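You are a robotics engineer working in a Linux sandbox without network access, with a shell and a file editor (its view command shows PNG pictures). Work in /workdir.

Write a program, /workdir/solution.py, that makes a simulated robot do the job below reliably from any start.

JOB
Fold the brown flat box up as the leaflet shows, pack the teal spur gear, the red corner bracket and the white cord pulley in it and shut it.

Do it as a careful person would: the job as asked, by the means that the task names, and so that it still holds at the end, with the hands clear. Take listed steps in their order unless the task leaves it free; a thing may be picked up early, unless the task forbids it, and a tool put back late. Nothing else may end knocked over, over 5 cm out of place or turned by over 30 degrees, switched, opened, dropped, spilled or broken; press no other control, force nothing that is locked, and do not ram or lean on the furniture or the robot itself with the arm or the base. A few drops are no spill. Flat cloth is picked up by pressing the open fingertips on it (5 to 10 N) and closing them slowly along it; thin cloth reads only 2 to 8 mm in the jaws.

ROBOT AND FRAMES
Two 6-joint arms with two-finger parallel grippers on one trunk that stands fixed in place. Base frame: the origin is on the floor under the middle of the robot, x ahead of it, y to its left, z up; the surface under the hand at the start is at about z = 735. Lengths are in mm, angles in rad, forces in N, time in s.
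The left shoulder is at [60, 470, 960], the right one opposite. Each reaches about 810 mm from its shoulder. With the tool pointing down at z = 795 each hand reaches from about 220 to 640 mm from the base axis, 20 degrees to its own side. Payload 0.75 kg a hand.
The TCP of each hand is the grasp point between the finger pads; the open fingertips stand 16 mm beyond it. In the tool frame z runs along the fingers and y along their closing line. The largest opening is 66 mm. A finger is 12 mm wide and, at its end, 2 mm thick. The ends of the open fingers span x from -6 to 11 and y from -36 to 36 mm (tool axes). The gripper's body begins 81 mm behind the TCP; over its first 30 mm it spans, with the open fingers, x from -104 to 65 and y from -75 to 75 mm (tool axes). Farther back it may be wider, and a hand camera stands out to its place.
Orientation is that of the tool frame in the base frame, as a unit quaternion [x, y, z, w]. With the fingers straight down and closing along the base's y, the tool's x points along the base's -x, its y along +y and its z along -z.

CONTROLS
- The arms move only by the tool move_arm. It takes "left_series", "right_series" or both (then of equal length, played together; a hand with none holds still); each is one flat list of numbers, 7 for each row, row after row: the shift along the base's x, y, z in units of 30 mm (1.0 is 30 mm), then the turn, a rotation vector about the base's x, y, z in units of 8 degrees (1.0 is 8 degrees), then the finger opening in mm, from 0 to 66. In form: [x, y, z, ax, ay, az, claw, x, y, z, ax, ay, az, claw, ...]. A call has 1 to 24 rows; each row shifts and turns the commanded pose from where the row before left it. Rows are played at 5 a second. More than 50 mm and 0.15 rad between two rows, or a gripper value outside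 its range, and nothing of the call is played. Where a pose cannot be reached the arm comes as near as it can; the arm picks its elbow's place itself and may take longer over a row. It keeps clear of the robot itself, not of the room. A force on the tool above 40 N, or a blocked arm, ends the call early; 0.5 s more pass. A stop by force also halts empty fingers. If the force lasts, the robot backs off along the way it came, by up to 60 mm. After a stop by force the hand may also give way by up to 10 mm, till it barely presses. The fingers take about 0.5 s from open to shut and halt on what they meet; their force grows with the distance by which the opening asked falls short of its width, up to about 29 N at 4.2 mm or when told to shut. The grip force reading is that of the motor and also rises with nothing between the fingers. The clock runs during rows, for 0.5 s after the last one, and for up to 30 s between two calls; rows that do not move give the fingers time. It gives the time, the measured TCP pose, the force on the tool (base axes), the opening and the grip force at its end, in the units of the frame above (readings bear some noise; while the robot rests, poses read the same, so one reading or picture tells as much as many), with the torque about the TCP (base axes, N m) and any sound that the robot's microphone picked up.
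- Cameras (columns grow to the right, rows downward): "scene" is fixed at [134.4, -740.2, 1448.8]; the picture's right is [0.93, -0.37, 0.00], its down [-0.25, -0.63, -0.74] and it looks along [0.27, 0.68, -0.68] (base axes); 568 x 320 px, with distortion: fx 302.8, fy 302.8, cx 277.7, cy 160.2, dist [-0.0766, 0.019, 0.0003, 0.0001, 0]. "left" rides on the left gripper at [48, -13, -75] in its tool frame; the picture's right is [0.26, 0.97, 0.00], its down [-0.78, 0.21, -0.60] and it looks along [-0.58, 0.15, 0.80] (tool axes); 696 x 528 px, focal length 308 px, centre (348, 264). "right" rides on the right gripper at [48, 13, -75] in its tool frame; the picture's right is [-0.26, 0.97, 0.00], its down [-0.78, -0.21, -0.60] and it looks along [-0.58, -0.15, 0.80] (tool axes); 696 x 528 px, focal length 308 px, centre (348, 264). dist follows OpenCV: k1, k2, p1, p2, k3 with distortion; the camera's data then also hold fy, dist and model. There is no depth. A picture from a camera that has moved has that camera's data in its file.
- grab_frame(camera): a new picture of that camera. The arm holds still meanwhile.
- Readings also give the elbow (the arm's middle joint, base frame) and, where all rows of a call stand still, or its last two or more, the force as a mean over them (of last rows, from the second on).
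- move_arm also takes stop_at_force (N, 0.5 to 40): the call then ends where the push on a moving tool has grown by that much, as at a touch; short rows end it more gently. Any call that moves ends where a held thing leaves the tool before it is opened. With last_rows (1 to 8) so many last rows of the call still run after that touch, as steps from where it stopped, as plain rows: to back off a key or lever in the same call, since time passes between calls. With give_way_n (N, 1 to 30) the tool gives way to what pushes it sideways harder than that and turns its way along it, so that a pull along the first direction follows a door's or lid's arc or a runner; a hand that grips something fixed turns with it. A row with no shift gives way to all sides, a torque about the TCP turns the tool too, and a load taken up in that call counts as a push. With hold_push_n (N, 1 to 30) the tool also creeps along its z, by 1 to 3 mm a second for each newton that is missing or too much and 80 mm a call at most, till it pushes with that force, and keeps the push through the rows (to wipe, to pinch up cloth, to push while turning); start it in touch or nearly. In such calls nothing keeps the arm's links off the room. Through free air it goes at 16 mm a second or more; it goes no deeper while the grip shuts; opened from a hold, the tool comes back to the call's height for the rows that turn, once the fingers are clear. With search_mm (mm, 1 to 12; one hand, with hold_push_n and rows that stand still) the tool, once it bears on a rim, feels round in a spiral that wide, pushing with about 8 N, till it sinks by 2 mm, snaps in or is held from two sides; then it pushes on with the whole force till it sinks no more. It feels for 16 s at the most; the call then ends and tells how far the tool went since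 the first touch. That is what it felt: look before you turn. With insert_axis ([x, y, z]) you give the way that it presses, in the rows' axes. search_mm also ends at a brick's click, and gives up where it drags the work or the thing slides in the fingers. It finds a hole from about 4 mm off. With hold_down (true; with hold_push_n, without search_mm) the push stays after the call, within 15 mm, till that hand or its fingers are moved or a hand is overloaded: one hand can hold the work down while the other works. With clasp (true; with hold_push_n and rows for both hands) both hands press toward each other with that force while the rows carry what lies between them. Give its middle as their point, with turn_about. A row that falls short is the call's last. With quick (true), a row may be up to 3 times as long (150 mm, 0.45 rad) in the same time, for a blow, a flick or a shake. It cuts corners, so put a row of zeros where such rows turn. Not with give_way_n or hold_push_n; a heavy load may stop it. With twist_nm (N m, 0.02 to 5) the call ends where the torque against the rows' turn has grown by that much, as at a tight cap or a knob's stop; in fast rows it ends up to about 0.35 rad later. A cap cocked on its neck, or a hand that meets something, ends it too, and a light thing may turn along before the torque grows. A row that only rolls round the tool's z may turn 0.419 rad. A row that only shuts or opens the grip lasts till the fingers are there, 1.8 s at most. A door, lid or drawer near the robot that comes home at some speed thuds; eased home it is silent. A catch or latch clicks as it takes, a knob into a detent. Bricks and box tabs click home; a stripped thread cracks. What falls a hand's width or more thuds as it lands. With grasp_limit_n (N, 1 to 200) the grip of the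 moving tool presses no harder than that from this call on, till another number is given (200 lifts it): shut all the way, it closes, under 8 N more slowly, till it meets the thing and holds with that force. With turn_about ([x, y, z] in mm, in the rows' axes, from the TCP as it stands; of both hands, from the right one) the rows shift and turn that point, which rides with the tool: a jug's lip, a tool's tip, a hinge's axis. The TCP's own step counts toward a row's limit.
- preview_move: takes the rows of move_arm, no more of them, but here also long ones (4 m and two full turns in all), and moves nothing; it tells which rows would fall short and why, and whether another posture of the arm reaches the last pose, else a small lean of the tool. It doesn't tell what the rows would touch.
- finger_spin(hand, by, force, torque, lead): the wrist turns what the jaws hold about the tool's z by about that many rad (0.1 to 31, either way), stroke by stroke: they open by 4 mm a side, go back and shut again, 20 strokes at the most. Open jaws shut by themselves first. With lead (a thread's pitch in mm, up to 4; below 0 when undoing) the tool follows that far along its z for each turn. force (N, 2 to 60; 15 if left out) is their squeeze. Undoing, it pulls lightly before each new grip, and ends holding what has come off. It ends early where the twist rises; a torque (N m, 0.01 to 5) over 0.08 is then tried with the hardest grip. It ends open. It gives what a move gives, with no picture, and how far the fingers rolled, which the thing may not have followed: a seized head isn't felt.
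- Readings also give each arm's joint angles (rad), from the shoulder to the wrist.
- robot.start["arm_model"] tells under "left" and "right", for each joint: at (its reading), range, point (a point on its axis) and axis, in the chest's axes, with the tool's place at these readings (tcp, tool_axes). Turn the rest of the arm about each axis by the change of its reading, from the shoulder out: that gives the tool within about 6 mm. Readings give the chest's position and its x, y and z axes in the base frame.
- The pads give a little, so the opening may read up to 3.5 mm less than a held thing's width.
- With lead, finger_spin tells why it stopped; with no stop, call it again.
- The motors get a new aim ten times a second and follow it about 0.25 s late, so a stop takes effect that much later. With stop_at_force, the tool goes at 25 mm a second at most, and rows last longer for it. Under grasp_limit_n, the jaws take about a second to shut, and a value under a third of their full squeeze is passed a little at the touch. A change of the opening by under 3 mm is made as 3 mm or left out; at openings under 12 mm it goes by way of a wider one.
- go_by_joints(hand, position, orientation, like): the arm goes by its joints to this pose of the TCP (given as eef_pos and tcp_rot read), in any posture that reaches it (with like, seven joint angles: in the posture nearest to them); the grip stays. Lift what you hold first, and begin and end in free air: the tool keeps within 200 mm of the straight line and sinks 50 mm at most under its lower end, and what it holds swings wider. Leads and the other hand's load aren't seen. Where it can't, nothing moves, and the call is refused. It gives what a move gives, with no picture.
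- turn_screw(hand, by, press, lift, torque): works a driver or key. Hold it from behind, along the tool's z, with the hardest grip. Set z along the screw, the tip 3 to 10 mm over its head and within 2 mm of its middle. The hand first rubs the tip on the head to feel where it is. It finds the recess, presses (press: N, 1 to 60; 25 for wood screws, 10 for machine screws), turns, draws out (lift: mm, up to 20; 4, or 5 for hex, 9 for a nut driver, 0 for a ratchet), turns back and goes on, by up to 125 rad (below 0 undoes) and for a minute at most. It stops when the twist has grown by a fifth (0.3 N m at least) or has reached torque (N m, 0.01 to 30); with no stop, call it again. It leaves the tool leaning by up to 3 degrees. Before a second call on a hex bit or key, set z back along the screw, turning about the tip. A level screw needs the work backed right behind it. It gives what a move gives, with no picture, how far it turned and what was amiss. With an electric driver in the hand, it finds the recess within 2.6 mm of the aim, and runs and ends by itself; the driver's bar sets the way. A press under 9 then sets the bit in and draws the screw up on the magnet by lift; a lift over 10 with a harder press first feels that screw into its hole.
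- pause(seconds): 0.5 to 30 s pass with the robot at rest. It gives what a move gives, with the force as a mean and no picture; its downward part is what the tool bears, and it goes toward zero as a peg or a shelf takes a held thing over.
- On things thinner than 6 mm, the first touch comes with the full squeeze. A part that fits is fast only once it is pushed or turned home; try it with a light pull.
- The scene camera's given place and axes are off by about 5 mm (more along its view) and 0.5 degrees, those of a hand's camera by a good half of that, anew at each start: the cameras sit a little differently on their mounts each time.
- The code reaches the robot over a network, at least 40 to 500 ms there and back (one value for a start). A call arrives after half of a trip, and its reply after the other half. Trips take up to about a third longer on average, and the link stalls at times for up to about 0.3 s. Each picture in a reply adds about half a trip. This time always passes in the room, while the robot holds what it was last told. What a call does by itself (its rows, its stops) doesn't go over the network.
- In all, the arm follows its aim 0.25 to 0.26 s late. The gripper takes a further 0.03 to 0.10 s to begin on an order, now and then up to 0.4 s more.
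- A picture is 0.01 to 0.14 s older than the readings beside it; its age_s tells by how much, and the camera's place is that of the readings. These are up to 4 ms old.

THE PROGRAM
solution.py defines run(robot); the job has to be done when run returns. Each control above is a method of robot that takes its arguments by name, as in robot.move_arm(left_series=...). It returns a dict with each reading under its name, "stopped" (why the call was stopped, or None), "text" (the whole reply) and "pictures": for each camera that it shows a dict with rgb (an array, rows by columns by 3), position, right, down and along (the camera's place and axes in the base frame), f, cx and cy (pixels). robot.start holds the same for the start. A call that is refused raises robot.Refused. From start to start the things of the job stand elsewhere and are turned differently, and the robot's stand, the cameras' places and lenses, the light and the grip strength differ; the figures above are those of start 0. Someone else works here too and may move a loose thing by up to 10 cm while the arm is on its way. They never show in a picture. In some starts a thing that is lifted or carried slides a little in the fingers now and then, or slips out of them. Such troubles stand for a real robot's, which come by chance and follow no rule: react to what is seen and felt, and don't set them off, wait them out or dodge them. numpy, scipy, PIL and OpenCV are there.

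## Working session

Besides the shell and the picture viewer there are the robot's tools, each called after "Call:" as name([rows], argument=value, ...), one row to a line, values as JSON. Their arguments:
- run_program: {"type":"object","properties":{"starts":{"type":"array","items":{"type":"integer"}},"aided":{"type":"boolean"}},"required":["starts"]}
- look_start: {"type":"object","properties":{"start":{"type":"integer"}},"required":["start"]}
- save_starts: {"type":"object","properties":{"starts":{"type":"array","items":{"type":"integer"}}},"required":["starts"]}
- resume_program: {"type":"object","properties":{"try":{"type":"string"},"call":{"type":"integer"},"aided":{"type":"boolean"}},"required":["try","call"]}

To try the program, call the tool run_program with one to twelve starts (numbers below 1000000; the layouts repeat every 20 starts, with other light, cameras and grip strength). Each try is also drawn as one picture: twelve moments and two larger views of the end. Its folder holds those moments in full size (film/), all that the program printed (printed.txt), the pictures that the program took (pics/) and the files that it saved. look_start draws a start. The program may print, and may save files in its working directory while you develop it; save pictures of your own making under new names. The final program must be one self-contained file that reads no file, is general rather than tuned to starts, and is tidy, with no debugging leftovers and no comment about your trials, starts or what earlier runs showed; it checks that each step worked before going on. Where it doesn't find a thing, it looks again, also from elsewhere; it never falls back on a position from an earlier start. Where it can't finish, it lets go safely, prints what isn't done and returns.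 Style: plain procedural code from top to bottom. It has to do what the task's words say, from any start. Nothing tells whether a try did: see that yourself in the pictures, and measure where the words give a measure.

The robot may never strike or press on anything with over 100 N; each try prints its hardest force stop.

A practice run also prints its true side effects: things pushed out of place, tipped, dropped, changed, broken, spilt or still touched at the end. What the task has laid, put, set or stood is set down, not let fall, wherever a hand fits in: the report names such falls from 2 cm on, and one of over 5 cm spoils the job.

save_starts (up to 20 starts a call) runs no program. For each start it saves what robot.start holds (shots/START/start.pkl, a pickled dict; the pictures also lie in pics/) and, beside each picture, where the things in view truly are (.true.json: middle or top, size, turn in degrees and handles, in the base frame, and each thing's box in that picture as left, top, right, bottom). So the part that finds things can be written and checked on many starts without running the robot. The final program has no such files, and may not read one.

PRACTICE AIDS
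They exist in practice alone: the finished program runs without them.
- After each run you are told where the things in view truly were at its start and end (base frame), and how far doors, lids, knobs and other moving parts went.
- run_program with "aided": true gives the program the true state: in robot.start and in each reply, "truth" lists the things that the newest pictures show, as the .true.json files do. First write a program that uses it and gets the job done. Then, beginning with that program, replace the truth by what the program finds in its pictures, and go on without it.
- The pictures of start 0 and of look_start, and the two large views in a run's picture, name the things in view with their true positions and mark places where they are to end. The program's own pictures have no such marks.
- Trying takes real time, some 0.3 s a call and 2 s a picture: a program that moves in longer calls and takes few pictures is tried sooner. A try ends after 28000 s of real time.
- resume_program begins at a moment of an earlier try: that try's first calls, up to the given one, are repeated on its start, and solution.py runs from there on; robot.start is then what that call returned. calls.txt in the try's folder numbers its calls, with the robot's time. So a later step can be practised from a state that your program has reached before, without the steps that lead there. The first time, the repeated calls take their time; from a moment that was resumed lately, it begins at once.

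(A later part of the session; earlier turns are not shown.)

Call:
run_program(starts=[37,21,22,23,24,25,26,27,28,29])

```text
start 37: the program ran to its end; ended at 157 s after 107 calls; force stops 0; side effects: none; picture: runs/059_start37/film.png
truly, at the start (base frame, mm): brown flat box middle [413.0, -158.0, 736.0], turned 151.0 degrees; teal spur gear middle [469.0, 140.0, 743.0], turned 29.0 degrees; brown flat box inside top [412.0, -160.0, 738.0], turned 151.0 degrees; red corner bracket middle [257.0, 184.0, 743.0], turned 136.0 degrees; white cord pulley middle [305.0, 79.0, 743.0], turned -4.0 degrees; brown flat box right side middle [310.0, -100.0, 736.0], turned to 0.0 degrees (shut 90.0, open 0.0); brown flat box right front ear middle [365.0, -2.0, 736.0], turned to -0.0 degrees (shut 90.0, open 0.0); brown flat box right back ear middle [255.0, -198.0, 736.0], turned to 0.0 degrees (shut 90.0, open 0.0); brown flat box back wall middle [357.0, -257.0, 736.0], turned to -0.0 degrees (shut 90.0, open 0.0); brown flat box front wall middle [468.0, -59.0, 736.0], turned to -0.0 degrees (shut 90.0, open 0.0); brown flat box wall top middle [483.0, -33.0, 736.0], turned to -0.0 degrees (shut 90.0, open 0.0); brown flat box inner wall middle [497.0, -8.0, 736.0], turned to -0.0 degrees (shut 90.0, open 0.0); brown flat box left side middle [516.0, -216.0, 736.0], turned to 0.0 degrees (shut 90.0, open 0.0); brown flat box right lid wing middle [208.0, -301.0, 736.0], turned to 0.0 degrees (shut 90.0, open 0.0); brown flat box lid middle [304.0, -351.0, 736.0], turned to 0.0 degrees (shut 90.0, open 0.0); brown flat box left back ear middle [460.0, -314.0, 736.0], turned to 0.0 degrees (shut 90.0, open 0.0)
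truly, at the end (base frame, mm): brown flat box middle [413.0, -158.0, 736.0], turned 151.0 degrees; teal spur gear middle [469.0, 140.0, 743.0], turned 29.0 degrees; brown flat box inside top [412.0, -160.0, 738.0], turned 151.0 degrees; white cord pulley middle [305.0, 79.0, 743.0], turned -4.0 degrees; brown flat box lid middle [304.0, -351.0, 736.0], turned to 0.0 degrees (shut 90.0, open 0.0); brown flat box right lid wing middle [208.0, -301.0, 736.0], turned to 0.0 degrees (shut 90.0, open 0.0); brown flat box back wall middle [357.0, -257.0, 736.0], turned to -0.0 degrees (shut 90.0, open 0.0); brown flat box right back ear middle [255.0, -198.0, 736.0], turned to 0.0 degrees (shut 90.0, open 0.0); brown flat box lid flap middle [253.0, -441.0, 736.0], turned to 0.0 degrees (shut 90.0, open 0.0); brown flat box left lid wing middle [396.0, -407.0, 736.0], turned to 0.0 degrees (shut 90.0, open 0.0); brown flat box left back ear middle [460.0, -314.0, 736.0], turned to 0.0 degrees (shut 90.0, open 0.0); brown flat box right side middle [310.0, -100.0, 736.0], turned to 0.0 degrees (shut 90.0, open 0.0); brown flat box left side middle [516.0, -216.0, 736.0], turned to 0.0 degrees (shut 90.0, open 0.0); brown flat box right front ear middle [365.0, -2.0, 736.0], turned to -0.0 degrees (shut 90.0, open 0.0); brown flat box front wall middle [468.0, -59.0, 736.0], turned to -0.0 degrees (shut 90.0, open 0.0); brown flat box wall top middle [483.0, -33.0, 736.0], turned to -0.0 degrees (shut 90.0, open 0.0)
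truly, parts that move: brown flat box right side turns from 90 (shut) to 0 (open) degrees: 0 at the start, 0 to 0 on the way, 0 at the end; brown flat box right front ear turns from 90 (shut) to 0 (open) degrees: -0 at the start, -0 to -0 on the way, -0 at the end; brown flat box right back ear turns from 90 (shut) to 0 (open) degrees: 0 at the start, 0 to 0 on the way, 0 at the end; brown flat box back wall turns from 90 (shut) to 0 (open) degrees: -0 at the start, -0 to -0 on the way, -0 at the end; brown flat box front wall turns from 90 (shut) to 0 (open) degrees: -0 at the start, -0 to -0 on the way, -0 at the end; brown flat box wall top turns from 90 (shut) to 0 (open) degrees: -0 at the start, -0 to -0 on the way, -0 at the end; brown flat box inner wall turns from 90 (shut) to 0 (open) degrees: -0 at the start, -0 to -0 on the way, -0 at the end; brown flat box left side turns from 90 (shut) to 0 (open) degrees: 0 at the start, 0 to 0 on the way, 0 at the end
Not done: find the flat box; lay it where both hands reach its sides; fold the sides up; lay it where both hands reach its ends; fold the ears in; fold the front wall up and roll the inner wall in; fold the back wall up; fold the wings and the flap in; pack the parts; shut the lid

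start 21: the program ran to its end; ended at 1260 s after 454 calls; force stops 0; side effects: none; picture: runs/059_start21/film.png
truly, at the start (base frame, mm): brown flat box middle [395.0, -16.0, 736.0], turned 153.0 degrees; teal spur gear middle [349.0, 333.0, 743.0], turned 104.0 degrees; brown flat box inside top [395.0, -18.0, 738.0], turned 153.0 degrees; red corner bracket middle [526.0, 231.0, 743.0], turned -34.0 degrees; white cord pulley middle [376.0, 248.0, 743.0], turned -49.0 degrees; brown flat box right front ear middle [341.0, 137.0, 736.0], turned to -0.0 degrees (shut 90.0, open 0.0); brown flat box right side middle [290.0, 37.0, 736.0], turned to 0.0 degrees (shut 90.0, open 0.0); brown flat box right back ear middle [239.0, -63.0, 736.0], turned to 0.0 degrees (shut 90.0, open 0.0); brown flat box back wall middle [344.0, -117.0, 736.0], turned to -0.0 degrees (shut 90.0, open 0.0); brown flat box inner wall middle [474.0, 137.0, 736.0], turned to -0.0 degrees (shut 90.0, open 0.0); brown flat box wall top middle [460.0, 111.0, 736.0], turned to -0.0 degrees (shut 90.0, open 0.0); brown flat box front wall middle [447.0, 85.0, 736.0], turned to -0.0 degrees (shut 90.0, open 0.0); brown flat box right lid wing middle [197.0, -168.0, 736.0], turned to 0.0 degrees (shut 90.0, open 0.0); brown flat box lid middle [295.0, -214.0, 736.0], turned to -0.0 degrees (shut 90.0, open 0.0); brown flat box left side middle [501.0, -70.0, 736.0], turned to -0.0 degrees (shut 90.0, open 0.0); brown flat box left back ear middle [449.0, -170.0, 736.0], turned to 0.0 degrees (shut 90.0, open 0.0)
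truly, at the end (base frame, mm): brown flat box middle [375.0, 5.0, 736.0], turned 179.0 degrees; brown flat box wall top middle [377.0, 88.0, 790.0], turned to 89.3 degrees (shut 90.0, open 0.0); brown flat box right back ear middle [312.0, -78.0, 763.0], turned to 89.5 degrees (shut 90.0, open 0.0); brown flat box front wall middle [377.0, 92.0, 763.0], turned to 89.5 degrees (shut 90.0, open 0.0); brown flat box back wall middle [374.0, -83.0, 763.0], turned to 87.7 degrees (shut 90.0, open 0.0); brown flat box inner wall middle [377.0, 84.0, 763.0], turned to 89.9 degrees (shut 90.0, open 0.0); brown flat box lid flap middle [377.0, 80.0, 765.0], turned to 86.8 degrees (shut 90.0, open 0.0); brown flat box right side middle [284.0, 6.0, 763.0], turned to 89.4 degrees (shut 90.0, open 0.0); brown flat box right lid wing middle [291.0, 2.0, 768.0], turned to 96.9 degrees (shut 90.0, open 0.0); brown flat box lid middle [375.0, -2.0, 788.0], turned to 93.0 degrees (shut 90.0, open 0.0); brown flat box left lid wing middle [460.0, 0.0, 768.0], turned to 97.2 degrees (shut 90.0, open 0.0); brown flat box left side middle [467.0, 3.0, 763.0], turned to 89.4 degrees (shut 90.0, open 0.0)
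truly, parts that move: brown flat box right front ear turns from 90 (shut) to 0 (open) degrees: -0 at the start, -27.9 to 146.6 on the way, 89.6 at the end; brown flat box right side turns from 90 (shut) to 0 (open) degrees: 0 at the start, 0 to 146.4 on the way, 89.4 at the end; brown flat box right back ear turns from 90 (shut) to 0 (open) degrees: 0 at the start, -27.9 to 146.5 on the way, 89.5 at the end; brown flat box back wall turns from 90 (shut) to 0 (open) degrees: -0 at the start, -1 to 90.5 on the way, 87.7 at the end; brown flat box inner wall turns from 90 (shut) to 0 (open) degrees: -0 at the start, -0 to 121.9 on the way, 89.9 at the end; brown flat box wall top turns from 90 (shut) to 0 (open) degrees: -0 at the start, -0.1 to 90.5 on the way, 89.3 at the end; brown flat box front wall turns from 90 (shut) to 0 (open) degrees: -0 at the start, -0.5 to 90.5 on the way, 89.5 at the end; brown flat box right lid wing turns from 90 (shut) to 0 (open) degrees: 0 at the start, 0 to 163.1 on the way, 96.9 at the end
The box is folded, packed and shut.

start 22: the program ran to its end; ended at 1223 s after 493 calls; force stops 0; side effects: none; picture: runs/059_start22/film.png
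truly, at the start (base frame, mm): brown flat box middle [450.0, -174.0, 736.0], turned 177.0 degrees; teal spur gear middle [376.0, 187.0, 743.0], turned -83.0 degrees; brown flat box inside top [450.0, -175.0, 738.0], turned 177.0 degrees; red corner bracket middle [464.0, 91.0, 743.0], turned -105.0 degrees; white cord pulley middle [568.0, 148.0, 743.0], turned 25.0 degrees; brown flat box right side middle [332.0, -168.0, 736.0], turned to 0.0 degrees (shut 90.0, open 0.0); brown flat box right front ear middle [337.0, -55.0, 736.0], turned to -0.0 degrees (shut 90.0, open 0.0); brown flat box front wall middle [455.0, -60.0, 736.0], turned to -0.0 degrees (shut 90.0, open 0.0); brown flat box right back ear middle [326.0, -280.0, 736.0], turned to 0.0 degrees (shut 90.0, open 0.0); brown flat box wall top middle [457.0, -31.0, 736.0], turned to -0.0 degrees (shut 90.0, open 0.0); brown flat box inner wall middle [458.0, -1.0, 736.0], turned to -0.0 degrees (shut 90.0, open 0.0); brown flat box back wall middle [444.0, -287.0, 736.0], turned to -0.0 degrees (shut 90.0, open 0.0); brown flat box left side middle [568.0, -179.0, 736.0], turned to 0.0 degrees (shut 90.0, open 0.0); brown flat box left front ear middle [573.0, -67.0, 736.0], turned to -0.0 degrees (shut 90.0, open 0.0); brown flat box right lid wing middle [331.0, -393.0, 736.0], turned to 0.0 degrees (shut 90.0, open 0.0); brown flat box left back ear middle [562.0, -292.0, 736.0], turned to 0.0 degrees (shut 90.0, open 0.0)
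truly, at the end (base frame, mm): brown flat box right back ear middle [317.0, -94.0, 763.0], turned to 89.5 degrees (shut 90.0, open 0.0); brown flat box back wall middle [379.0, -97.0, 763.0], turned to 87.8 degrees (shut 90.0, open 0.0); brown flat box wall top middle [378.0, 74.0, 789.0], turned to 93.9 degrees (shut 90.0, open 0.0); brown flat box front wall middle [378.0, 77.0, 763.0], turned to 89.5 degrees (shut 90.0, open 0.0); brown flat box inner wall middle [378.0, 70.0, 763.0], turned to 85.3 degrees (shut 90.0, open 0.0); brown flat box lid flap middle [378.0, 65.0, 761.0], turned to 85.2 degrees (shut 90.0, open 0.0); brown flat box right lid wing middle [294.0, -15.0, 766.0], turned to 96.1 degrees (shut 90.0, open 0.0); brown flat box lid middle [379.0, -17.0, 786.0], turned to 94.5 degrees (shut 90.0, open 0.0); brown flat box right side middle [287.0, -10.0, 763.0], turned to 89.8 degrees (shut 90.0, open 0.0); brown flat box left lid wing middle [463.0, -14.0, 766.0], turned to 97.1 degrees (shut 90.0, open 0.0); brown flat box left side middle [470.0, -9.0, 763.0], turned to 90.0 degrees (shut 90.0, open 0.0)
truly, parts that move: brown flat box right side turns from 90 (shut) to 0 (open) degrees: 0 at the start, 0 to 146.3 on the way, 89.8 at the end; brown flat box right front ear turns from 90 (shut) to 0 (open) degrees: -0 at the start, -27.4 to 147 on the way, 89.6 at the end; brown flat box front wall turns from 90 (shut) to 0 (open) degrees: -0 at the start, -2 to 90.5 on the way, 89.5 at the end; brown flat box right back ear turns from 90 (shut) to 0 (open) degrees: 0 at the start, -27.4 to 146.9 on the way, 89.5 at the end; brown flat box wall top turns from 90 (shut) to 0 (open) degrees: -0 at the start, -0.1 to 97.7 on the way, 93.9 at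 the end; brown flat box inner wall turns from 90 (shut) to 0 (open) degrees: -0 at the start, -0 to 108.9 on the way, 85.3 at the end; brown flat box back wall turns from 90 (shut) to 0 (open) degrees: -0 at the start, -0.8 to 90.5 on the way, 87.8 at the end; brown flat box left side turns from 90 (shut) to 0 (open) degrees: 0 at the start, 0 to 152 on the way, 90 at the end
The box is folded, packed and shut.

start 23: the program ran to its end; ended at 1313 s after 489 calls; force stops 0; side effects: none; picture: runs/059_start23/film.png
truly, at the start (base frame, mm): brown flat box middle [394.0, -111.0, 736.0], turned -162.0 degrees; teal spur gear middle [310.0, 184.0, 743.0], turned 67.0 degrees; brown flat box inside top [395.0, -113.0, 738.0], turned -162.0 degrees; red corner bracket middle [501.0, 269.0, 743.0], turned -143.0 degrees; white cord pulley middle [514.0, 100.0, 743.0], turned -59.0 degrees; brown flat box right side middle [282.0, -148.0, 736.0], turned to 0.0 degrees (shut 90.0, open 0.0); brown flat box right front ear middle [247.0, -41.0, 736.0], turned to -0.0 degrees (shut 90.0, open 0.0); brown flat box front wall middle [359.0, -4.0, 736.0], turned to -0.0 degrees (shut 90.0, open 0.0); brown flat box right back ear middle [317.0, -255.0, 736.0], turned to 0.0 degrees (shut 90.0, open 0.0); brown flat box back wall middle [430.0, -219.0, 736.0], turned to -0.0 degrees (shut 90.0, open 0.0); brown flat box inner wall middle [340.0, 53.0, 736.0], turned to -0.0 degrees (shut 90.0, open 0.0); brown flat box wall top middle [349.0, 25.0, 736.0], turned to -0.0 degrees (shut 90.0, open 0.0); brown flat box left side middle [507.0, -74.0, 736.0], turned to 0.0 degrees (shut 90.0, open 0.0); brown flat box left front ear middle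 [471.0, 33.0, 736.0], turned to -0.0 degrees (shut 90.0, open 0.0); brown flat box left back ear middle [542.0, -181.0, 736.0], turned to 0.0 degrees (shut 90.0, open 0.0); brown flat box right lid wing middle [362.0, -358.0, 736.0], turned to 0.0 degrees (shut 90.0, open 0.0)
truly, at the end (base frame, mm): brown flat box right back ear middle [314.0, -86.0, 763.0], turned to 89.5 degrees (shut 90.0, open 0.0); brown flat box wall top middle [371.0, 83.0, 789.0], turned to 90.6 degrees (shut 90.0, open 0.0); brown flat box back wall middle [376.0, -88.0, 763.0], turned to 87.7 degrees (shut 90.0, open 0.0); brown flat box front wall middle [371.0, 86.0, 763.0], turned to 89.5 degrees (shut 90.0, open 0.0); brown flat box inner wall middle [371.0, 79.0, 763.0], turned to 88.6 degrees (shut 90.0, open 0.0); brown flat box lid flap middle [372.0, 75.0, 764.0], turned to 86.4 degrees (shut 90.0, open 0.0); brown flat box right lid wing middle [289.0, -7.0, 767.0], turned to 96.3 degrees (shut 90.0, open 0.0); brown flat box lid middle [374.0, -8.0, 788.0], turned to 93.4 degrees (shut 90.0, open 0.0); brown flat box right side middle [282.0, -3.0, 763.0], turned to 89.5 degrees (shut 90.0, open 0.0); brown flat box left lid wing middle [458.0, -2.0, 767.0], turned to 96.6 degrees (shut 90.0, open 0.0); brown flat box left side middle [465.0, 2.0, 763.0], turned to 89.5 degrees (shut 90.0, open 0.0)
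truly, parts that move: brown flat box right side turns from 90 (shut) to 0 (open) degrees: 0 at the start, 0 to 147 on the way, 89.5 at the end; brown flat box right front ear turns from 90 (shut) to 0 (open) degrees: -0 at the start, -28.1 to 147.2 on the way, 89.6 at the end; brown flat box front wall turns from 90 (shut) to 0 (open) degrees: -0 at the start, -2.5 to 90.5 on the way, 89.5 at the end; brown flat box right back ear turns from 90 (shut) to 0 (open) degrees: 0 at the start, -28 to 146.5 on the way, 89.5 at the end; brown flat box back wall turns from 90 (shut) to 0 (open) degrees: -0 at the start, -1.1 to 90.5 on the way, 87.7 at the end; brown flat box inner wall turns from 90 (shut) to 0 (open) degrees: -0 at the start, -0 to 122.3 on the way, 88.6 at the end; brown flat box wall top turns from 90 (shut) to 0 (open) degrees: -0 at the start, -0.1 to 91.5 on the way, 90.6 at the end; brown flat box left side turns from 90 (shut) to 0 (open) degrees: 0 at the start, 0 to 147.3 on the way, 89.5 at the end
The box is folded, packed and shut.

start 24: the program ran to its end; ended at 1250 s after 530 calls; force stops 1, the hardest at 40 N; side effects: none; picture: runs/059_start24/film.png
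truly, at the start (base frame, mm): brown flat box middle [474.0, -172.0, 736.0], turned 160.0 degrees; teal spur gear middle [355.0, 204.0, 743.0], turned 53.0 degrees; brown flat box inside top [473.0, -174.0, 738.0], turned 160.0 degrees; red corner bracket middle [306.0, 21.0, 743.0], turned 19.0 degrees; white cord pulley middle [537.0, 82.0, 743.0], turned 159.0 degrees; brown flat box back wall middle [434.0, -279.0, 736.0], turned to -0.0 degrees (shut 90.0, open 0.0); brown flat box right back ear middle [324.0, -237.0, 736.0], turned to 0.0 degrees (shut 90.0, open 0.0); brown flat box right front ear middle [403.0, -26.0, 736.0], turned to -0.0 degrees (shut 90.0, open 0.0); brown flat box right side middle [363.0, -131.0, 736.0], turned to 0.0 degrees (shut 90.0, open 0.0); brown flat box lid middle [397.0, -380.0, 736.0], turned to 0.0 degrees (shut 90.0, open 0.0); brown flat box inner wall middle [534.0, -11.0, 736.0], turned to -0.0 degrees (shut 90.0, open 0.0); brown flat box right lid wing middle [295.0, -345.0, 736.0], turned to 0.0 degrees (shut 90.0, open 0.0); brown flat box left back ear middle [545.0, -319.0, 736.0], turned to 0.0 degrees (shut 90.0, open 0.0); brown flat box wall top middle [524.0, -38.0, 736.0], turned to -0.0 degrees (shut 90.0, open 0.0); brown flat box left side middle [585.0, -214.0, 736.0], turned to 0.0 degrees (shut 90.0, open 0.0); brown flat box front wall middle [514.0, -66.0, 736.0], turned to -0.0 degrees (shut 90.0, open 0.0)
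truly, at the end (base frame, mm): brown flat box wall top middle [366.0, 95.0, 790.0], turned to 88.7 degrees (shut 90.0, open 0.0); brown flat box right back ear middle [307.0, -74.0, 763.0], turned to 89.5 degrees (shut 90.0, open 0.0); brown flat box front wall middle [366.0, 98.0, 763.0], turned to 89.5 degrees (shut 90.0, open 0.0); brown flat box inner wall middle [366.0, 91.0, 764.0], turned to 90.6 degrees (shut 90.0, open 0.0); brown flat box lid flap middle [366.0, 86.0, 766.0], turned to 87.0 degrees (shut 90.0, open 0.0); brown flat box back wall middle [370.0, -76.0, 763.0], turned to 87.7 degrees (shut 90.0, open 0.0); brown flat box right lid wing middle [283.0, 5.0, 768.0], turned to 96.0 degrees (shut 90.0, open 0.0); brown flat box lid middle [368.0, 4.0, 789.0], turned to 92.8 degrees (shut 90.0, open 0.0); brown flat box right side middle [276.0, 9.0, 763.0], turned to 89.4 degrees (shut 90.0, open 0.0); brown flat box left lid wing middle [453.0, 9.0, 768.0], turned to 94.7 degrees (shut 90.0, open 0.0); brown flat box left side middle [459.0, 13.0, 763.0], turned to 89.4 degrees (shut 90.0, open 0.0)
truly, parts that move: brown flat box back wall turns from 90 (shut) to 0 (open) degrees: -0 at the start, -1.7 to 90.5 on the way, 87.7 at the end; brown flat box right back ear turns from 90 (shut) to 0 (open) degrees: 0 at the start, -24.8 to 146.7 on the way, 89.5 at the end; brown flat box right front ear turns from 90 (shut) to 0 (open) degrees: -0 at the start, -24.9 to 146.5 on the way, 89.6 at the end; brown flat box right side turns from 90 (shut) to 0 (open) degrees: 0 at the start, 0 to 145.3 on the way, 89.4 at the end; brown flat box lid turns from 90 (shut) to 0 (open) degrees: 0 at the start, -0.6 to 92.8 on the way, 92.8 at the end;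 brown flat box inner wall turns from 90 (shut) to 0 (open) degrees: -0 at the start, -0 to 120.2 on the way, 90.6 at the end; brown flat box right lid wing turns from 90 (shut) to 0 (open) degrees: 0 at the start, -0.3 to 163.9 on the way, 96 at the end; brown flat box left back ear turns from 90 (shut) to 0 (open) degrees: 0 at the start, -31.6 to 146.8 on the way, 89.5 at the end
Trouble: stopped in row 2 (left hand): the force on the tool passed its limit at 40 N (the readings are from after the stop); the commanded pose is now the measured one
The box is folded, packed and shut.

start 25: the program ran to its end; ended at 1528 s after 568 calls; force stops 0; side effects: none; picture: runs/059_start25/film.png
truly, at the start (base frame, mm): brown flat box middle [438.0, -76.0, 736.0], turned 179.0 degrees; teal spur gear middle [458.0, 176.0, 743.0], turned -166.0 degrees; brown flat box inside top [438.0, -78.0, 738.0], turned 179.0 degrees; red corner bracket middle [270.0, 116.0, 743.0], turned -14.0 degrees; white cord pulley middle [593.0, 210.0, 743.0], turned -149.0 degrees; brown flat box right side middle [320.0, -74.0, 736.0], turned to 0.0 degrees (shut 90.0, open 0.0); brown flat box inner wall middle [441.0, 96.0, 736.0], turned to -0.0 degrees (shut 90.0, open 0.0); brown flat box wall top middle [441.0, 67.0, 736.0], turned to -0.0 degrees (shut 90.0, open 0.0); brown flat box right front ear middle [322.0, 38.0, 736.0], turned to -0.0 degrees (shut 90.0, open 0.0); brown flat box right back ear middle [319.0, -187.0, 736.0], turned to 0.0 degrees (shut 90.0, open 0.0); brown flat box front wall middle [440.0, 37.0, 736.0], turned to -0.0 degrees (shut 90.0, open 0.0); brown flat box back wall middle [437.0, -190.0, 736.0], turned to -0.0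 degrees (shut 90.0, open 0.0); brown flat box left front ear middle [558.0, 34.0, 736.0], turned to -0.0 degrees (shut 90.0, open 0.0); brown flat box left side middle [557.0, -78.0, 736.0], turned to 0.0 degrees (shut 90.0, open 0.0); brown flat box right lid wing middle [327.0, -299.0, 736.0], turned to 0.0 degrees (shut 90.0, open 0.0); brown flat box lid middle [435.0, -298.0, 736.0], turned to 0.0 degrees (shut 90.0, open 0.0)
truly, at the end (base frame, mm): brown flat box middle [370.0, -3.0, 736.0], turned 178.0 degrees; brown flat box right back ear middle [305.0, -84.0, 763.0], turned to 89.5 degrees (shut 90.0, open 0.0); brown flat box wall top middle [373.0, 81.0, 790.0], turned to 89.3 degrees (shut 90.0, open 0.0); brown flat box back wall middle [367.0, -90.0, 763.0], turned to 87.7 degrees (shut 90.0, open 0.0); brown flat box front wall middle [373.0, 84.0, 763.0], turned to 89.5 degrees (shut 90.0, open 0.0); brown flat box inner wall middle [373.0, 77.0, 763.0], turned to 89.9 degrees (shut 90.0, open 0.0); brown flat box lid flap middle [373.0, 72.0, 765.0], turned to 86.5 degrees (shut 90.0, open 0.0); brown flat box lid middle [370.0, -10.0, 788.0], turned to 93.3 degrees (shut 90.0, open 0.0); brown flat box right lid wing middle [283.0, -4.0, 767.0], turned to 91.3 degrees (shut 90.0, open 0.0); brown flat box right side middle [278.0, 1.0, 763.0], turned to 89.4 degrees (shut 90.0, open 0.0); brown flat box left lid wing middle [454.0, -10.0, 768.0], turned to 97.1 degrees (shut 90.0, open 0.0); brown flat box left side middle [462.0, -6.0, 763.0], turned to 89.4 degrees (shut 90.0, open 0.0)
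truly, parts that move: brown flat box right side turns from 90 (shut) to 0 (open) degrees: 0 at the start, 0 to 146.8 on the way, 89.4 at the end; brown flat box inner wall turns from 90 (shut) to 0 (open) degrees: -0 at the start, -0 to 123.3 on the way, 89.9 at the end; brown flat box wall top turns from 90 (shut) to 0 (open) degrees: -0 at the start, -0.1 to 89.7 on the way, 89.3 at the end; brown flat box right front ear turns from 90 (shut) to 0 (open) degrees: -0 at the start, -27.9 to 146.6 on the way, 89.6 at the end; brown flat box right back ear turns from 90 (shut) to 0 (open) degrees: 0 at the start, -27.9 to 146.4 on the way, 89.5 at the end; brown flat box front wall turns from 90 (shut) to 0 (open) degrees: -0 at the start, -0.6 to 90.5 on the way, 89.5 at the end; brown flat box back wall turns from 90 (shut) to 0 (open) degrees: -0 at the start, -1.6 to 90.5 on the way, 87.7 at the end; brown flat box left front ear turns from 90 (shut) to 0 (open) degrees: -0 at the start, -47.2 to 147.1 on the way, 89.6 at the end
The box is folded, packed and shut.

start 26: the program ran to its end; ended at 1232 s after 503 calls; force stops 0; side effects: none; picture: runs/059_start26/film.png
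truly, at the start (base frame, mm): brown flat box middle [468.0, -201.0, 736.0], turned 179.0 degrees; teal spur gear middle [446.0, 144.0, 743.0], turned -86.0 degrees; brown flat box inside top [468.0, -203.0, 738.0], turned 179.0 degrees; red corner bracket middle [332.0, 23.0, 743.0], turned 152.0 degrees; white cord pulley middle [577.0, 158.0, 743.0], turned 102.0 degrees; brown flat box right side middle [350.0, -198.0, 736.0], turned to 0.0 degrees (shut 90.0, open 0.0); brown flat box right back ear middle [347.0, -311.0, 736.0], turned to 0.0 degrees (shut 90.0, open 0.0); brown flat box inner wall middle [472.0, -29.0, 736.0], turned to -0.0 degrees (shut 90.0, open 0.0); brown flat box back wall middle [465.0, -314.0, 736.0], turned to -0.0 degrees (shut 90.0, open 0.0); brown flat box right front ear middle [353.0, -86.0, 736.0], turned to -0.0 degrees (shut 90.0, open 0.0); brown flat box wall top middle [472.0, -58.0, 736.0], turned to -0.0 degrees (shut 90.0, open 0.0); brown flat box right lid wing middle [355.0, -423.0, 736.0], turned to 0.0 degrees (shut 90.0, open 0.0); brown flat box front wall middle [471.0, -88.0, 736.0], turned to -0.0 degrees (shut 90.0, open 0.0); brown flat box lid middle [463.0, -422.0, 736.0], turned to 0.0 degrees (shut 90.0, open 0.0); brown flat box left side middle [586.0, -204.0, 736.0], turned to 0.0 degrees (shut 90.0, open 0.0); brown flat box left back ear middle [583.0, -317.0, 736.0], turned to 0.0 degrees (shut 90.0, open 0.0)
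truly, at the end (base frame, mm): brown flat box right back ear middle [297.0, -87.0, 763.0], turned to 89.5 degrees (shut 90.0, open 0.0); brown flat box wall top middle [365.0, 78.0, 790.0], turned to 88.7 degrees (shut 90.0, open 0.0); brown flat box back wall middle [359.0, -93.0, 763.0], turned to 87.7 degrees (shut 90.0, open 0.0); brown flat box front wall middle [365.0, 82.0, 763.0], turned to 89.5 degrees (shut 90.0, open 0.0); brown flat box inner wall middle [365.0, 74.0, 764.0], turned to 90.5 degrees (shut 90.0, open 0.0); brown flat box lid flap middle [364.0, 70.0, 764.0], turned to 86.2 degrees (shut 90.0, open 0.0); brown flat box lid middle [362.0, -12.0, 788.0], turned to 93.6 degrees (shut 90.0, open 0.0); brown flat box right lid wing middle [277.0, -7.0, 767.0], turned to 95.5 degrees (shut 90.0, open 0.0); brown flat box right side middle [270.0, -3.0, 763.0], turned to 89.5 degrees (shut 90.0, open 0.0); brown flat box left lid wing middle [446.0, -12.0, 767.0], turned to 96.9 degrees (shut 90.0, open 0.0); brown flat box left side middle [454.0, -8.0, 763.0], turned to 89.5 degrees (shut 90.0, open 0.0)
truly, parts that move: brown flat box right side turns from 90 (shut) to 0 (open) degrees: 0 at the start, 0 to 144.3 on the way, 89.5 at the end; brown flat box right back ear turns from 90 (shut) to 0 (open) degrees: 0 at the start, -22 to 146.5 on the way, 89.5 at the end; brown flat box inner wall turns from 90 (shut) to 0 (open) degrees: -0 at the start, -0 to 120.4 on the way, 90.5 at the end; brown flat box back wall turns from 90 (shut) to 0 (open) degrees: -0 at the start, -1.9 to 90.5 on the way, 87.7 at the end; brown flat box right front ear turns from 90 (shut) to 0 (open) degrees: -0 at the start, -22 to 147 on the way, 89.6 at the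 end; brown flat box wall top turns from 90 (shut) to 0 (open) degrees: -0 at the start, -0.1 to 89.2 on the way, 88.7 at the end; brown flat box right lid wing turns from 90 (shut) to 0 (open) degrees: 0 at the start, -0.3 to 164.9 on the way, 95.5 at the end; brown flat box front wall turns from 90 (shut) to 0 (open) degrees: -0 at the start, -0.4 to 90.6 on the way, 89.5 at the end
The box is folded, packed and shut.

start 27: the program ran to its end; ended at 1295 s after 492 calls; force stops 0; side effects: none; picture: runs/059_start27/film.png
truly, at the start (base frame, mm): brown flat box middle [448.0, -131.0, 736.0], turned 177.0 degrees; teal spur gear middle [629.0, 121.0, 743.0], turned -133.0 degrees; brown flat box inside top [448.0, -133.0, 738.0], turned 177.0 degrees; red corner bracket middle [435.0, 132.0, 743.0], turned 83.0 degrees; white cord pulley middle [323.0, 256.0, 743.0], turned 12.0 degrees; brown flat box right side middle [330.0, -126.0, 736.0], turned to 0.0 degrees (shut 90.0, open 0.0); brown flat box right back ear middle [325.0, -238.0, 736.0], turned to 0.0 degrees (shut 90.0, open 0.0); brown flat box back wall middle [443.0, -244.0, 736.0], turned to -0.0 degrees (shut 90.0, open 0.0); brown flat box right front ear middle [335.0, -13.0, 736.0], turned to -0.0 degrees (shut 90.0, open 0.0); brown flat box front wall middle [453.0, -18.0, 736.0], turned to -0.0 degrees (shut 90.0, open 0.0); brown flat box left side middle [566.0, -137.0, 736.0], turned to 0.0 degrees (shut 90.0, open 0.0); brown flat box wall top middle [454.0, 12.0, 736.0], turned to -0.0 degrees (shut 90.0, open 0.0); brown flat box right lid wing middle [330.0, -351.0, 736.0], turned to 0.0 degrees (shut 90.0, open 0.0); brown flat box lid middle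 [438.0, -352.0, 736.0], turned to 0.0 degrees (shut 90.0, open 0.0); brown flat box left back ear middle [561.0, -249.0, 736.0], turned to 0.0 degrees (shut 90.0, open 0.0); brown flat box inner wall middle [456.0, 41.0, 736.0], turned to -0.0 degrees (shut 90.0, open 0.0)
truly, at the end (base frame, mm): brown flat box wall top middle [363.0, 90.0, 790.0], turned to 88.4 degrees (shut 90.0, open 0.0); brown flat box front wall middle [363.0, 93.0, 763.0], turned to 89.5 degrees (shut 90.0, open 0.0); brown flat box right back ear middle [303.0, -78.0, 763.0], turned to 89.5 degrees (shut 90.0, open 0.0); brown flat box inner wall middle [363.0, 86.0, 764.0], turned to 90.8 degrees (shut 90.0, open 0.0); brown flat box lid flap middle [363.0, 82.0, 765.0], turned to 86.8 degrees (shut 90.0, open 0.0); brown flat box back wall middle [365.0, -81.0, 763.0], turned to 87.7 degrees (shut 90.0, open 0.0); brown flat box right side middle [272.0, 5.0, 763.0], turned to 89.4 degrees (shut 90.0, open 0.0); brown flat box right lid wing middle [279.0, 1.0, 768.0], turned to 97.3 degrees (shut 90.0, open 0.0); brown flat box lid middle [364.0, -1.0, 788.0], turned to 93.0 degrees (shut 90.0, open 0.0); brown flat box left lid wing middle [448.0, 4.0, 768.0], turned to 97.9 degrees (shut 90.0, open 0.0); brown flat box left side middle [456.0, 8.0, 763.0], turned to 89.4 degrees (shut 90.0, open 0.0)
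truly, parts that move: brown flat box right side turns from 90 (shut) to 0 (open) degrees: 0 at the start, 0 to 146.1 on the way, 89.4 at the end; brown flat box right back ear turns from 90 (shut) to 0 (open) degrees: 0 at the start, -26.9 to 146.6 on the way, 89.5 at the end; brown flat box back wall turns from 90 (shut) to 0 (open) degrees: -0 at the start, -1.5 to 90.5 on the way, 87.7 at the end; brown flat box right front ear turns from 90 (shut) to 0 (open) degrees: -0 at the start, -26.9 to 146.8 on the way, 89.6 at the end; brown flat box front wall turns from 90 (shut) to 0 (open) degrees: -0 at the start, -0.2 to 90.6 on the way, 89.5 at the end; brown flat box left side turns from 90 (shut) to 0 (open) degrees: 0 at the start, 0 to 147.4 on the way, 89.4 at the end; brown flat box wall top turns from 90 (shut) to 0 (open) degrees: -0 at the start, -0.1 to 88.8 on the way, 88.4 at the end; brown flat box right lid wing turns from 90 (shut) to 0 (open) degrees: 0 at the start, -0.6 to 163.4 on the way, 97.3 at the end
The box is folded, packed and shut.

start 28: the program ran to its end; ended at 1324 s after 525 calls; force stops 0; side effects: none; picture: runs/059_start28/film.png
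truly, at the start (base frame, mm): brown flat box middle [497.0, -9.0, 736.0], turned -174.0 degrees; teal spur gear middle [295.0, -21.0, 743.0], turned -14.0 degrees; brown flat box inside top [497.0, -10.0, 738.0], turned -174.0 degrees; red corner bracket middle [291.0, 161.0, 743.0], turned -66.0 degrees; white cord pulley middle [663.0, 177.0, 743.0], turned -174.0 degrees; brown flat box right side middle [380.0, -22.0, 736.0], turned to 0.0 degrees (shut 90.0, open 0.0); brown flat box right back ear middle [392.0, -133.0, 736.0], turned to 0.0 degrees (shut 90.0, open 0.0); brown flat box back wall middle [509.0, -121.0, 736.0], turned to -0.0 degrees (shut 90.0, open 0.0); brown flat box right front ear middle [367.0, 90.0, 736.0], turned to -0.0 degrees (shut 90.0, open 0.0); brown flat box right lid wing middle [415.0, -244.0, 736.0], turned to 0.0 degrees (shut 90.0, open 0.0); brown flat box inner wall middle [478.0, 163.0, 736.0], turned to -0.0 degrees (shut 90.0, open 0.0); brown flat box wall top middle [481.0, 134.0, 736.0], turned to -0.0 degrees (shut 90.0, open 0.0); brown flat box lid middle [521.0, -229.0, 736.0], turned to 0.0 degrees (shut 90.0, open 0.0); brown flat box front wall middle [485.0, 104.0, 736.0], turned to -0.0 degrees (shut 90.0, open 0.0); brown flat box left side middle [614.0, 4.0, 736.0], turned to 0.0 degrees (shut 90.0, open 0.0); brown flat box left back ear middle [627.0, -108.0, 736.0], turned to 0.0 degrees (shut 90.0, open 0.0)
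truly, at the end (base frame, mm): brown flat box right back ear middle [318.0, -89.0, 763.0], turned to 89.5 degrees (shut 90.0, open 0.0); brown flat box wall top middle [379.0, 78.0, 789.0], turned to 94.0 degrees (shut 90.0, open 0.0); brown flat box back wall middle [380.0, -93.0, 763.0], turned to 87.7 degrees (shut 90.0, open 0.0); brown flat box front wall middle [379.0, 81.0, 763.0], turned to 89.5 degrees (shut 90.0, open 0.0); brown flat box inner wall middle [379.0, 74.0, 763.0], turned to 85.2 degrees (shut 90.0, open 0.0); brown flat box lid flap middle [379.0, 70.0, 762.0], turned to 85.7 degrees (shut 90.0, open 0.0); brown flat box right lid wing middle [292.0, -10.0, 766.0], turned to 89.7 degrees (shut 90.0, open 0.0); brown flat box lid middle [379.0, -13.0, 787.0], turned to 94.0 degrees (shut 90.0, open 0.0); brown flat box right side middle [288.0, -6.0, 763.0], turned to 89.8 degrees (shut 90.0, open 0.0); brown flat box left lid wing middle [465.0, -9.0, 766.0], turned to 92.6 degrees (shut 90.0, open 0.0); brown flat box left side middle [471.0, -5.0, 763.0], turned to 89.9 degrees (shut 90.0, open 0.0)
truly, parts that move: brown flat box right side turns from 90 (shut) to 0 (open) degrees: 0 at the start, 0 to 144 on the way, 89.8 at the end; brown flat box right back ear turns from 90 (shut) to 0 (open) degrees: 0 at the start, -21.4 to 146.2 on the way, 89.5 at the end; brown flat box back wall turns from 90 (shut) to 0 (open) degrees: -0 at the start, -1.6 to 90.5 on the way, 87.7 at the end; brown flat box right front ear turns from 90 (shut) to 0 (open) degrees: -0 at the start, -21.4 to 146.7 on the way, 89.6 at the end; brown flat box right lid wing turns from 90 (shut) to 0 (open) degrees: 0 at the start, -0.2 to 161.2 on the way, 89.7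 at the end; brown flat box inner wall turns from 90 (shut) to 0 (open) degrees: -0 at the start, -0 to 109.1 on the way, 85.2 at the end; brown flat box wall top turns from 90 (shut) to 0 (open) degrees: -0 at the start, -0.1 to 97.5 on the way, 94 at the end; brown flat box lid turns from 90 (shut) to 0 (open) degrees: 0 at the start, -0.5 to 94 on the way, 94 at the end
The box is folded, packed and shut.

start 29: the program ran to its end; ended at 1255 s after 464 calls; force stops 0; side effects: none; picture: runs/059_start29/film.png
truly, at the start (base frame, mm): brown flat box middle [346.0, -61.0, 736.0], turned 175.0 degrees; teal spur gear middle [264.0, 234.0, 743.0], turned -113.0 degrees; brown flat box inside top [346.0, -63.0, 738.0], turned 175.0 degrees; red corner bracket middle [381.0, 215.0, 743.0], turned 30.0 degrees; white cord pulley middle [456.0, 172.0, 743.0], turned 156.0 degrees; brown flat box right side middle [229.0, -50.0, 736.0], turned to 0.0 degrees (shut 90.0, open 0.0); brown flat box right back ear middle [218.0, -162.0, 736.0], turned to 0.0 degrees (shut 90.0, open 0.0); brown flat box inner wall middle [362.0, 110.0, 736.0], turned to -0.0 degrees (shut 90.0, open 0.0); brown flat box back wall middle [336.0, -174.0, 736.0], turned to -0.0 degrees (shut 90.0, open 0.0); brown flat box right front ear middle [239.0, 62.0, 736.0], turned to -0.0 degrees (shut 90.0, open 0.0); brown flat box wall top middle [359.0, 81.0, 736.0], turned to -0.0 degrees (shut 90.0, open 0.0); brown flat box front wall middle [357.0, 51.0, 736.0], turned to -0.0 degrees (shut 90.0, open 0.0); brown flat box left side middle [464.0, -72.0, 736.0], turned to 0.0 degrees (shut 90.0, open 0.0); brown flat box left front ear middle [474.0, 40.0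, 736.0], turned to -0.0 degrees (shut 90.0, open 0.0); brown flat box right lid wing middle [218.0, -275.0, 736.0], turned to 0.0 degrees (shut 90.0, open 0.0); brown flat box left back ear middle [453.0, -184.0, 736.0], turned to 0.0 degrees (shut 90.0, open 0.0)
truly, at the end (base frame, mm): brown flat box wall top middle [369.0, 81.0, 790.0], turned to 88.9 degrees (shut 90.0, open 0.0); brown flat box right back ear middle [307.0, -86.0, 763.0], turned to 89.5 degrees (shut 90.0, open 0.0); brown flat box back wall middle [370.0, -90.0, 763.0], turned to 87.7 degrees (shut 90.0, open 0.0); brown flat box front wall middle [369.0, 85.0, 763.0], turned to 89.5 degrees (shut 90.0, open 0.0); brown flat box inner wall middle [369.0, 78.0, 764.0], turned to 90.3 degrees (shut 90.0, open 0.0); brown flat box lid flap middle [369.0, 73.0, 764.0], turned to 86.3 degrees (shut 90.0, open 0.0); brown flat box lid middle [370.0, -9.0, 788.0], turned to 93.5 degrees (shut 90.0, open 0.0); brown flat box right lid wing middle [285.0, -6.0, 767.0], turned to 96.7 degrees (shut 90.0, open 0.0); brown flat box right side middle [278.0, -2.0, 763.0], turned to 89.5 degrees (shut 90.0, open 0.0); brown flat box left lid wing middle [454.0, -6.0, 767.0], turned to 98.1 degrees (shut 90.0, open 0.0); brown flat box left side middle [461.0, -2.0, 763.0], turned to 89.5 degrees (shut 90.0, open 0.0)
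truly, parts that move: brown flat box right side turns from 90 (shut) to 0 (open) degrees: 0 at the start, 0 to 143.3 on the way, 89.5 at the end; brown flat box right back ear turns from 90 (shut) to 0 (open) degrees: 0 at the start, -19.3 to 146.9 on the way, 89.5 at the end; brown flat box inner wall turns from 90 (shut) to 0 (open) degrees: -0 at the start, -0 to 121.1 on the way, 90.3 at the end; brown flat box back wall turns from 90 (shut) to 0 (open) degrees: -0 at the start, -1.6 to 90.5 on the way, 87.7 at the end; brown flat box right front ear turns from 90 (shut) to 0 (open) degrees: -0 at the start, -19.4 to 146.9 on the way, 89.6 at the end; brown flat box wall top turns from 90 (shut) to 0 (open) degrees: -0 at the start, -0.1 to 89.1 on the way, 88.9 at the end; brown flat box front wall turns from 90 (shut) to 0 (open) degrees: -0 at the start, -0.2 to 90.8 on the way, 89.5 at the end; brown flat box left side turns from 90 (shut) to 0 (open) degrees: 0 at the start, 0 to 147.4 on the way, 89.5 at the end
The box is folded, packed and shut.
```

```bash
cd /workdir; ls runs | tail -15; ls runs/059_start37 runs/059_start37/pics | head -80; cat runs/059_start37/printed.txt; wc -l src/*
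```

```text
054_start4
055_start4
056_start4
057_start4
058_start4
059_start21
059_start22
059_start23
059_start24
059_start25
059_start26
059_start27
059_start28
059_start29
059_start37
runs/059_start37:
calls.txt
film
film.png
pics
printed.txt
solution.py

runs/059_start37/pics:
000_left.json
000_left.png
000_right.json
000_right.png
000_scene.json
000_scene.png
002_scene.json
002_scene.png
004_right.json
004_right.png
006_right.json
006_right.png
009_right.json
009_right.png
011_right.json
011_right.png
014_right.json
014_right.png
016_right.json
016_right.png
019_right.json
019_right.png
021_right.json
021_right.png
024_right.json
024_right.png
026_right.json
026_right.png
030_scene.json
030_scene.png
032_right.json
032_right.png
036_right.json
036_right.png
038_right.json
038_right.png
041_right.json
041_right.png
043_right.json
043_right.png
046_right.json
046_right.png
048_right.json
048_right.png
051_right.json
051_right.png
053_right.json
053_right.png
056_right.json
056_right.png
058_right.json
058_right.png
062_scene.json
062_scene.png
064_right.json
064_right.png
068_left.json
068_left.png
072_right.json
072_right.png
074_right.json
074_right.png
077_right.json
077_right.png
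079_right.json
079_right.png
082_right.json
082_right.png
084_right.json
084_right.png
087_right.json
Not done: find the flat box; lay it where both hands reach its sides; fold the sides up; lay it where both hands reach its ends; fold the ears in; fold the front wall up and roll the inner wall in; fold the back wall up; fold the wings and the flap in; pack the parts; shut the lid
  130 src/a_arm.py
  112 src/b_move.py
  314 src/c_see.py
   61 src/d_cal.py
  329 src/e_fold.py
  141 src/f_steps.py
   76 src/g_lid.py
   71 src/h_shut.py
  240 src/i_parts.py
  161 src/z_run.py
 1635 total
```

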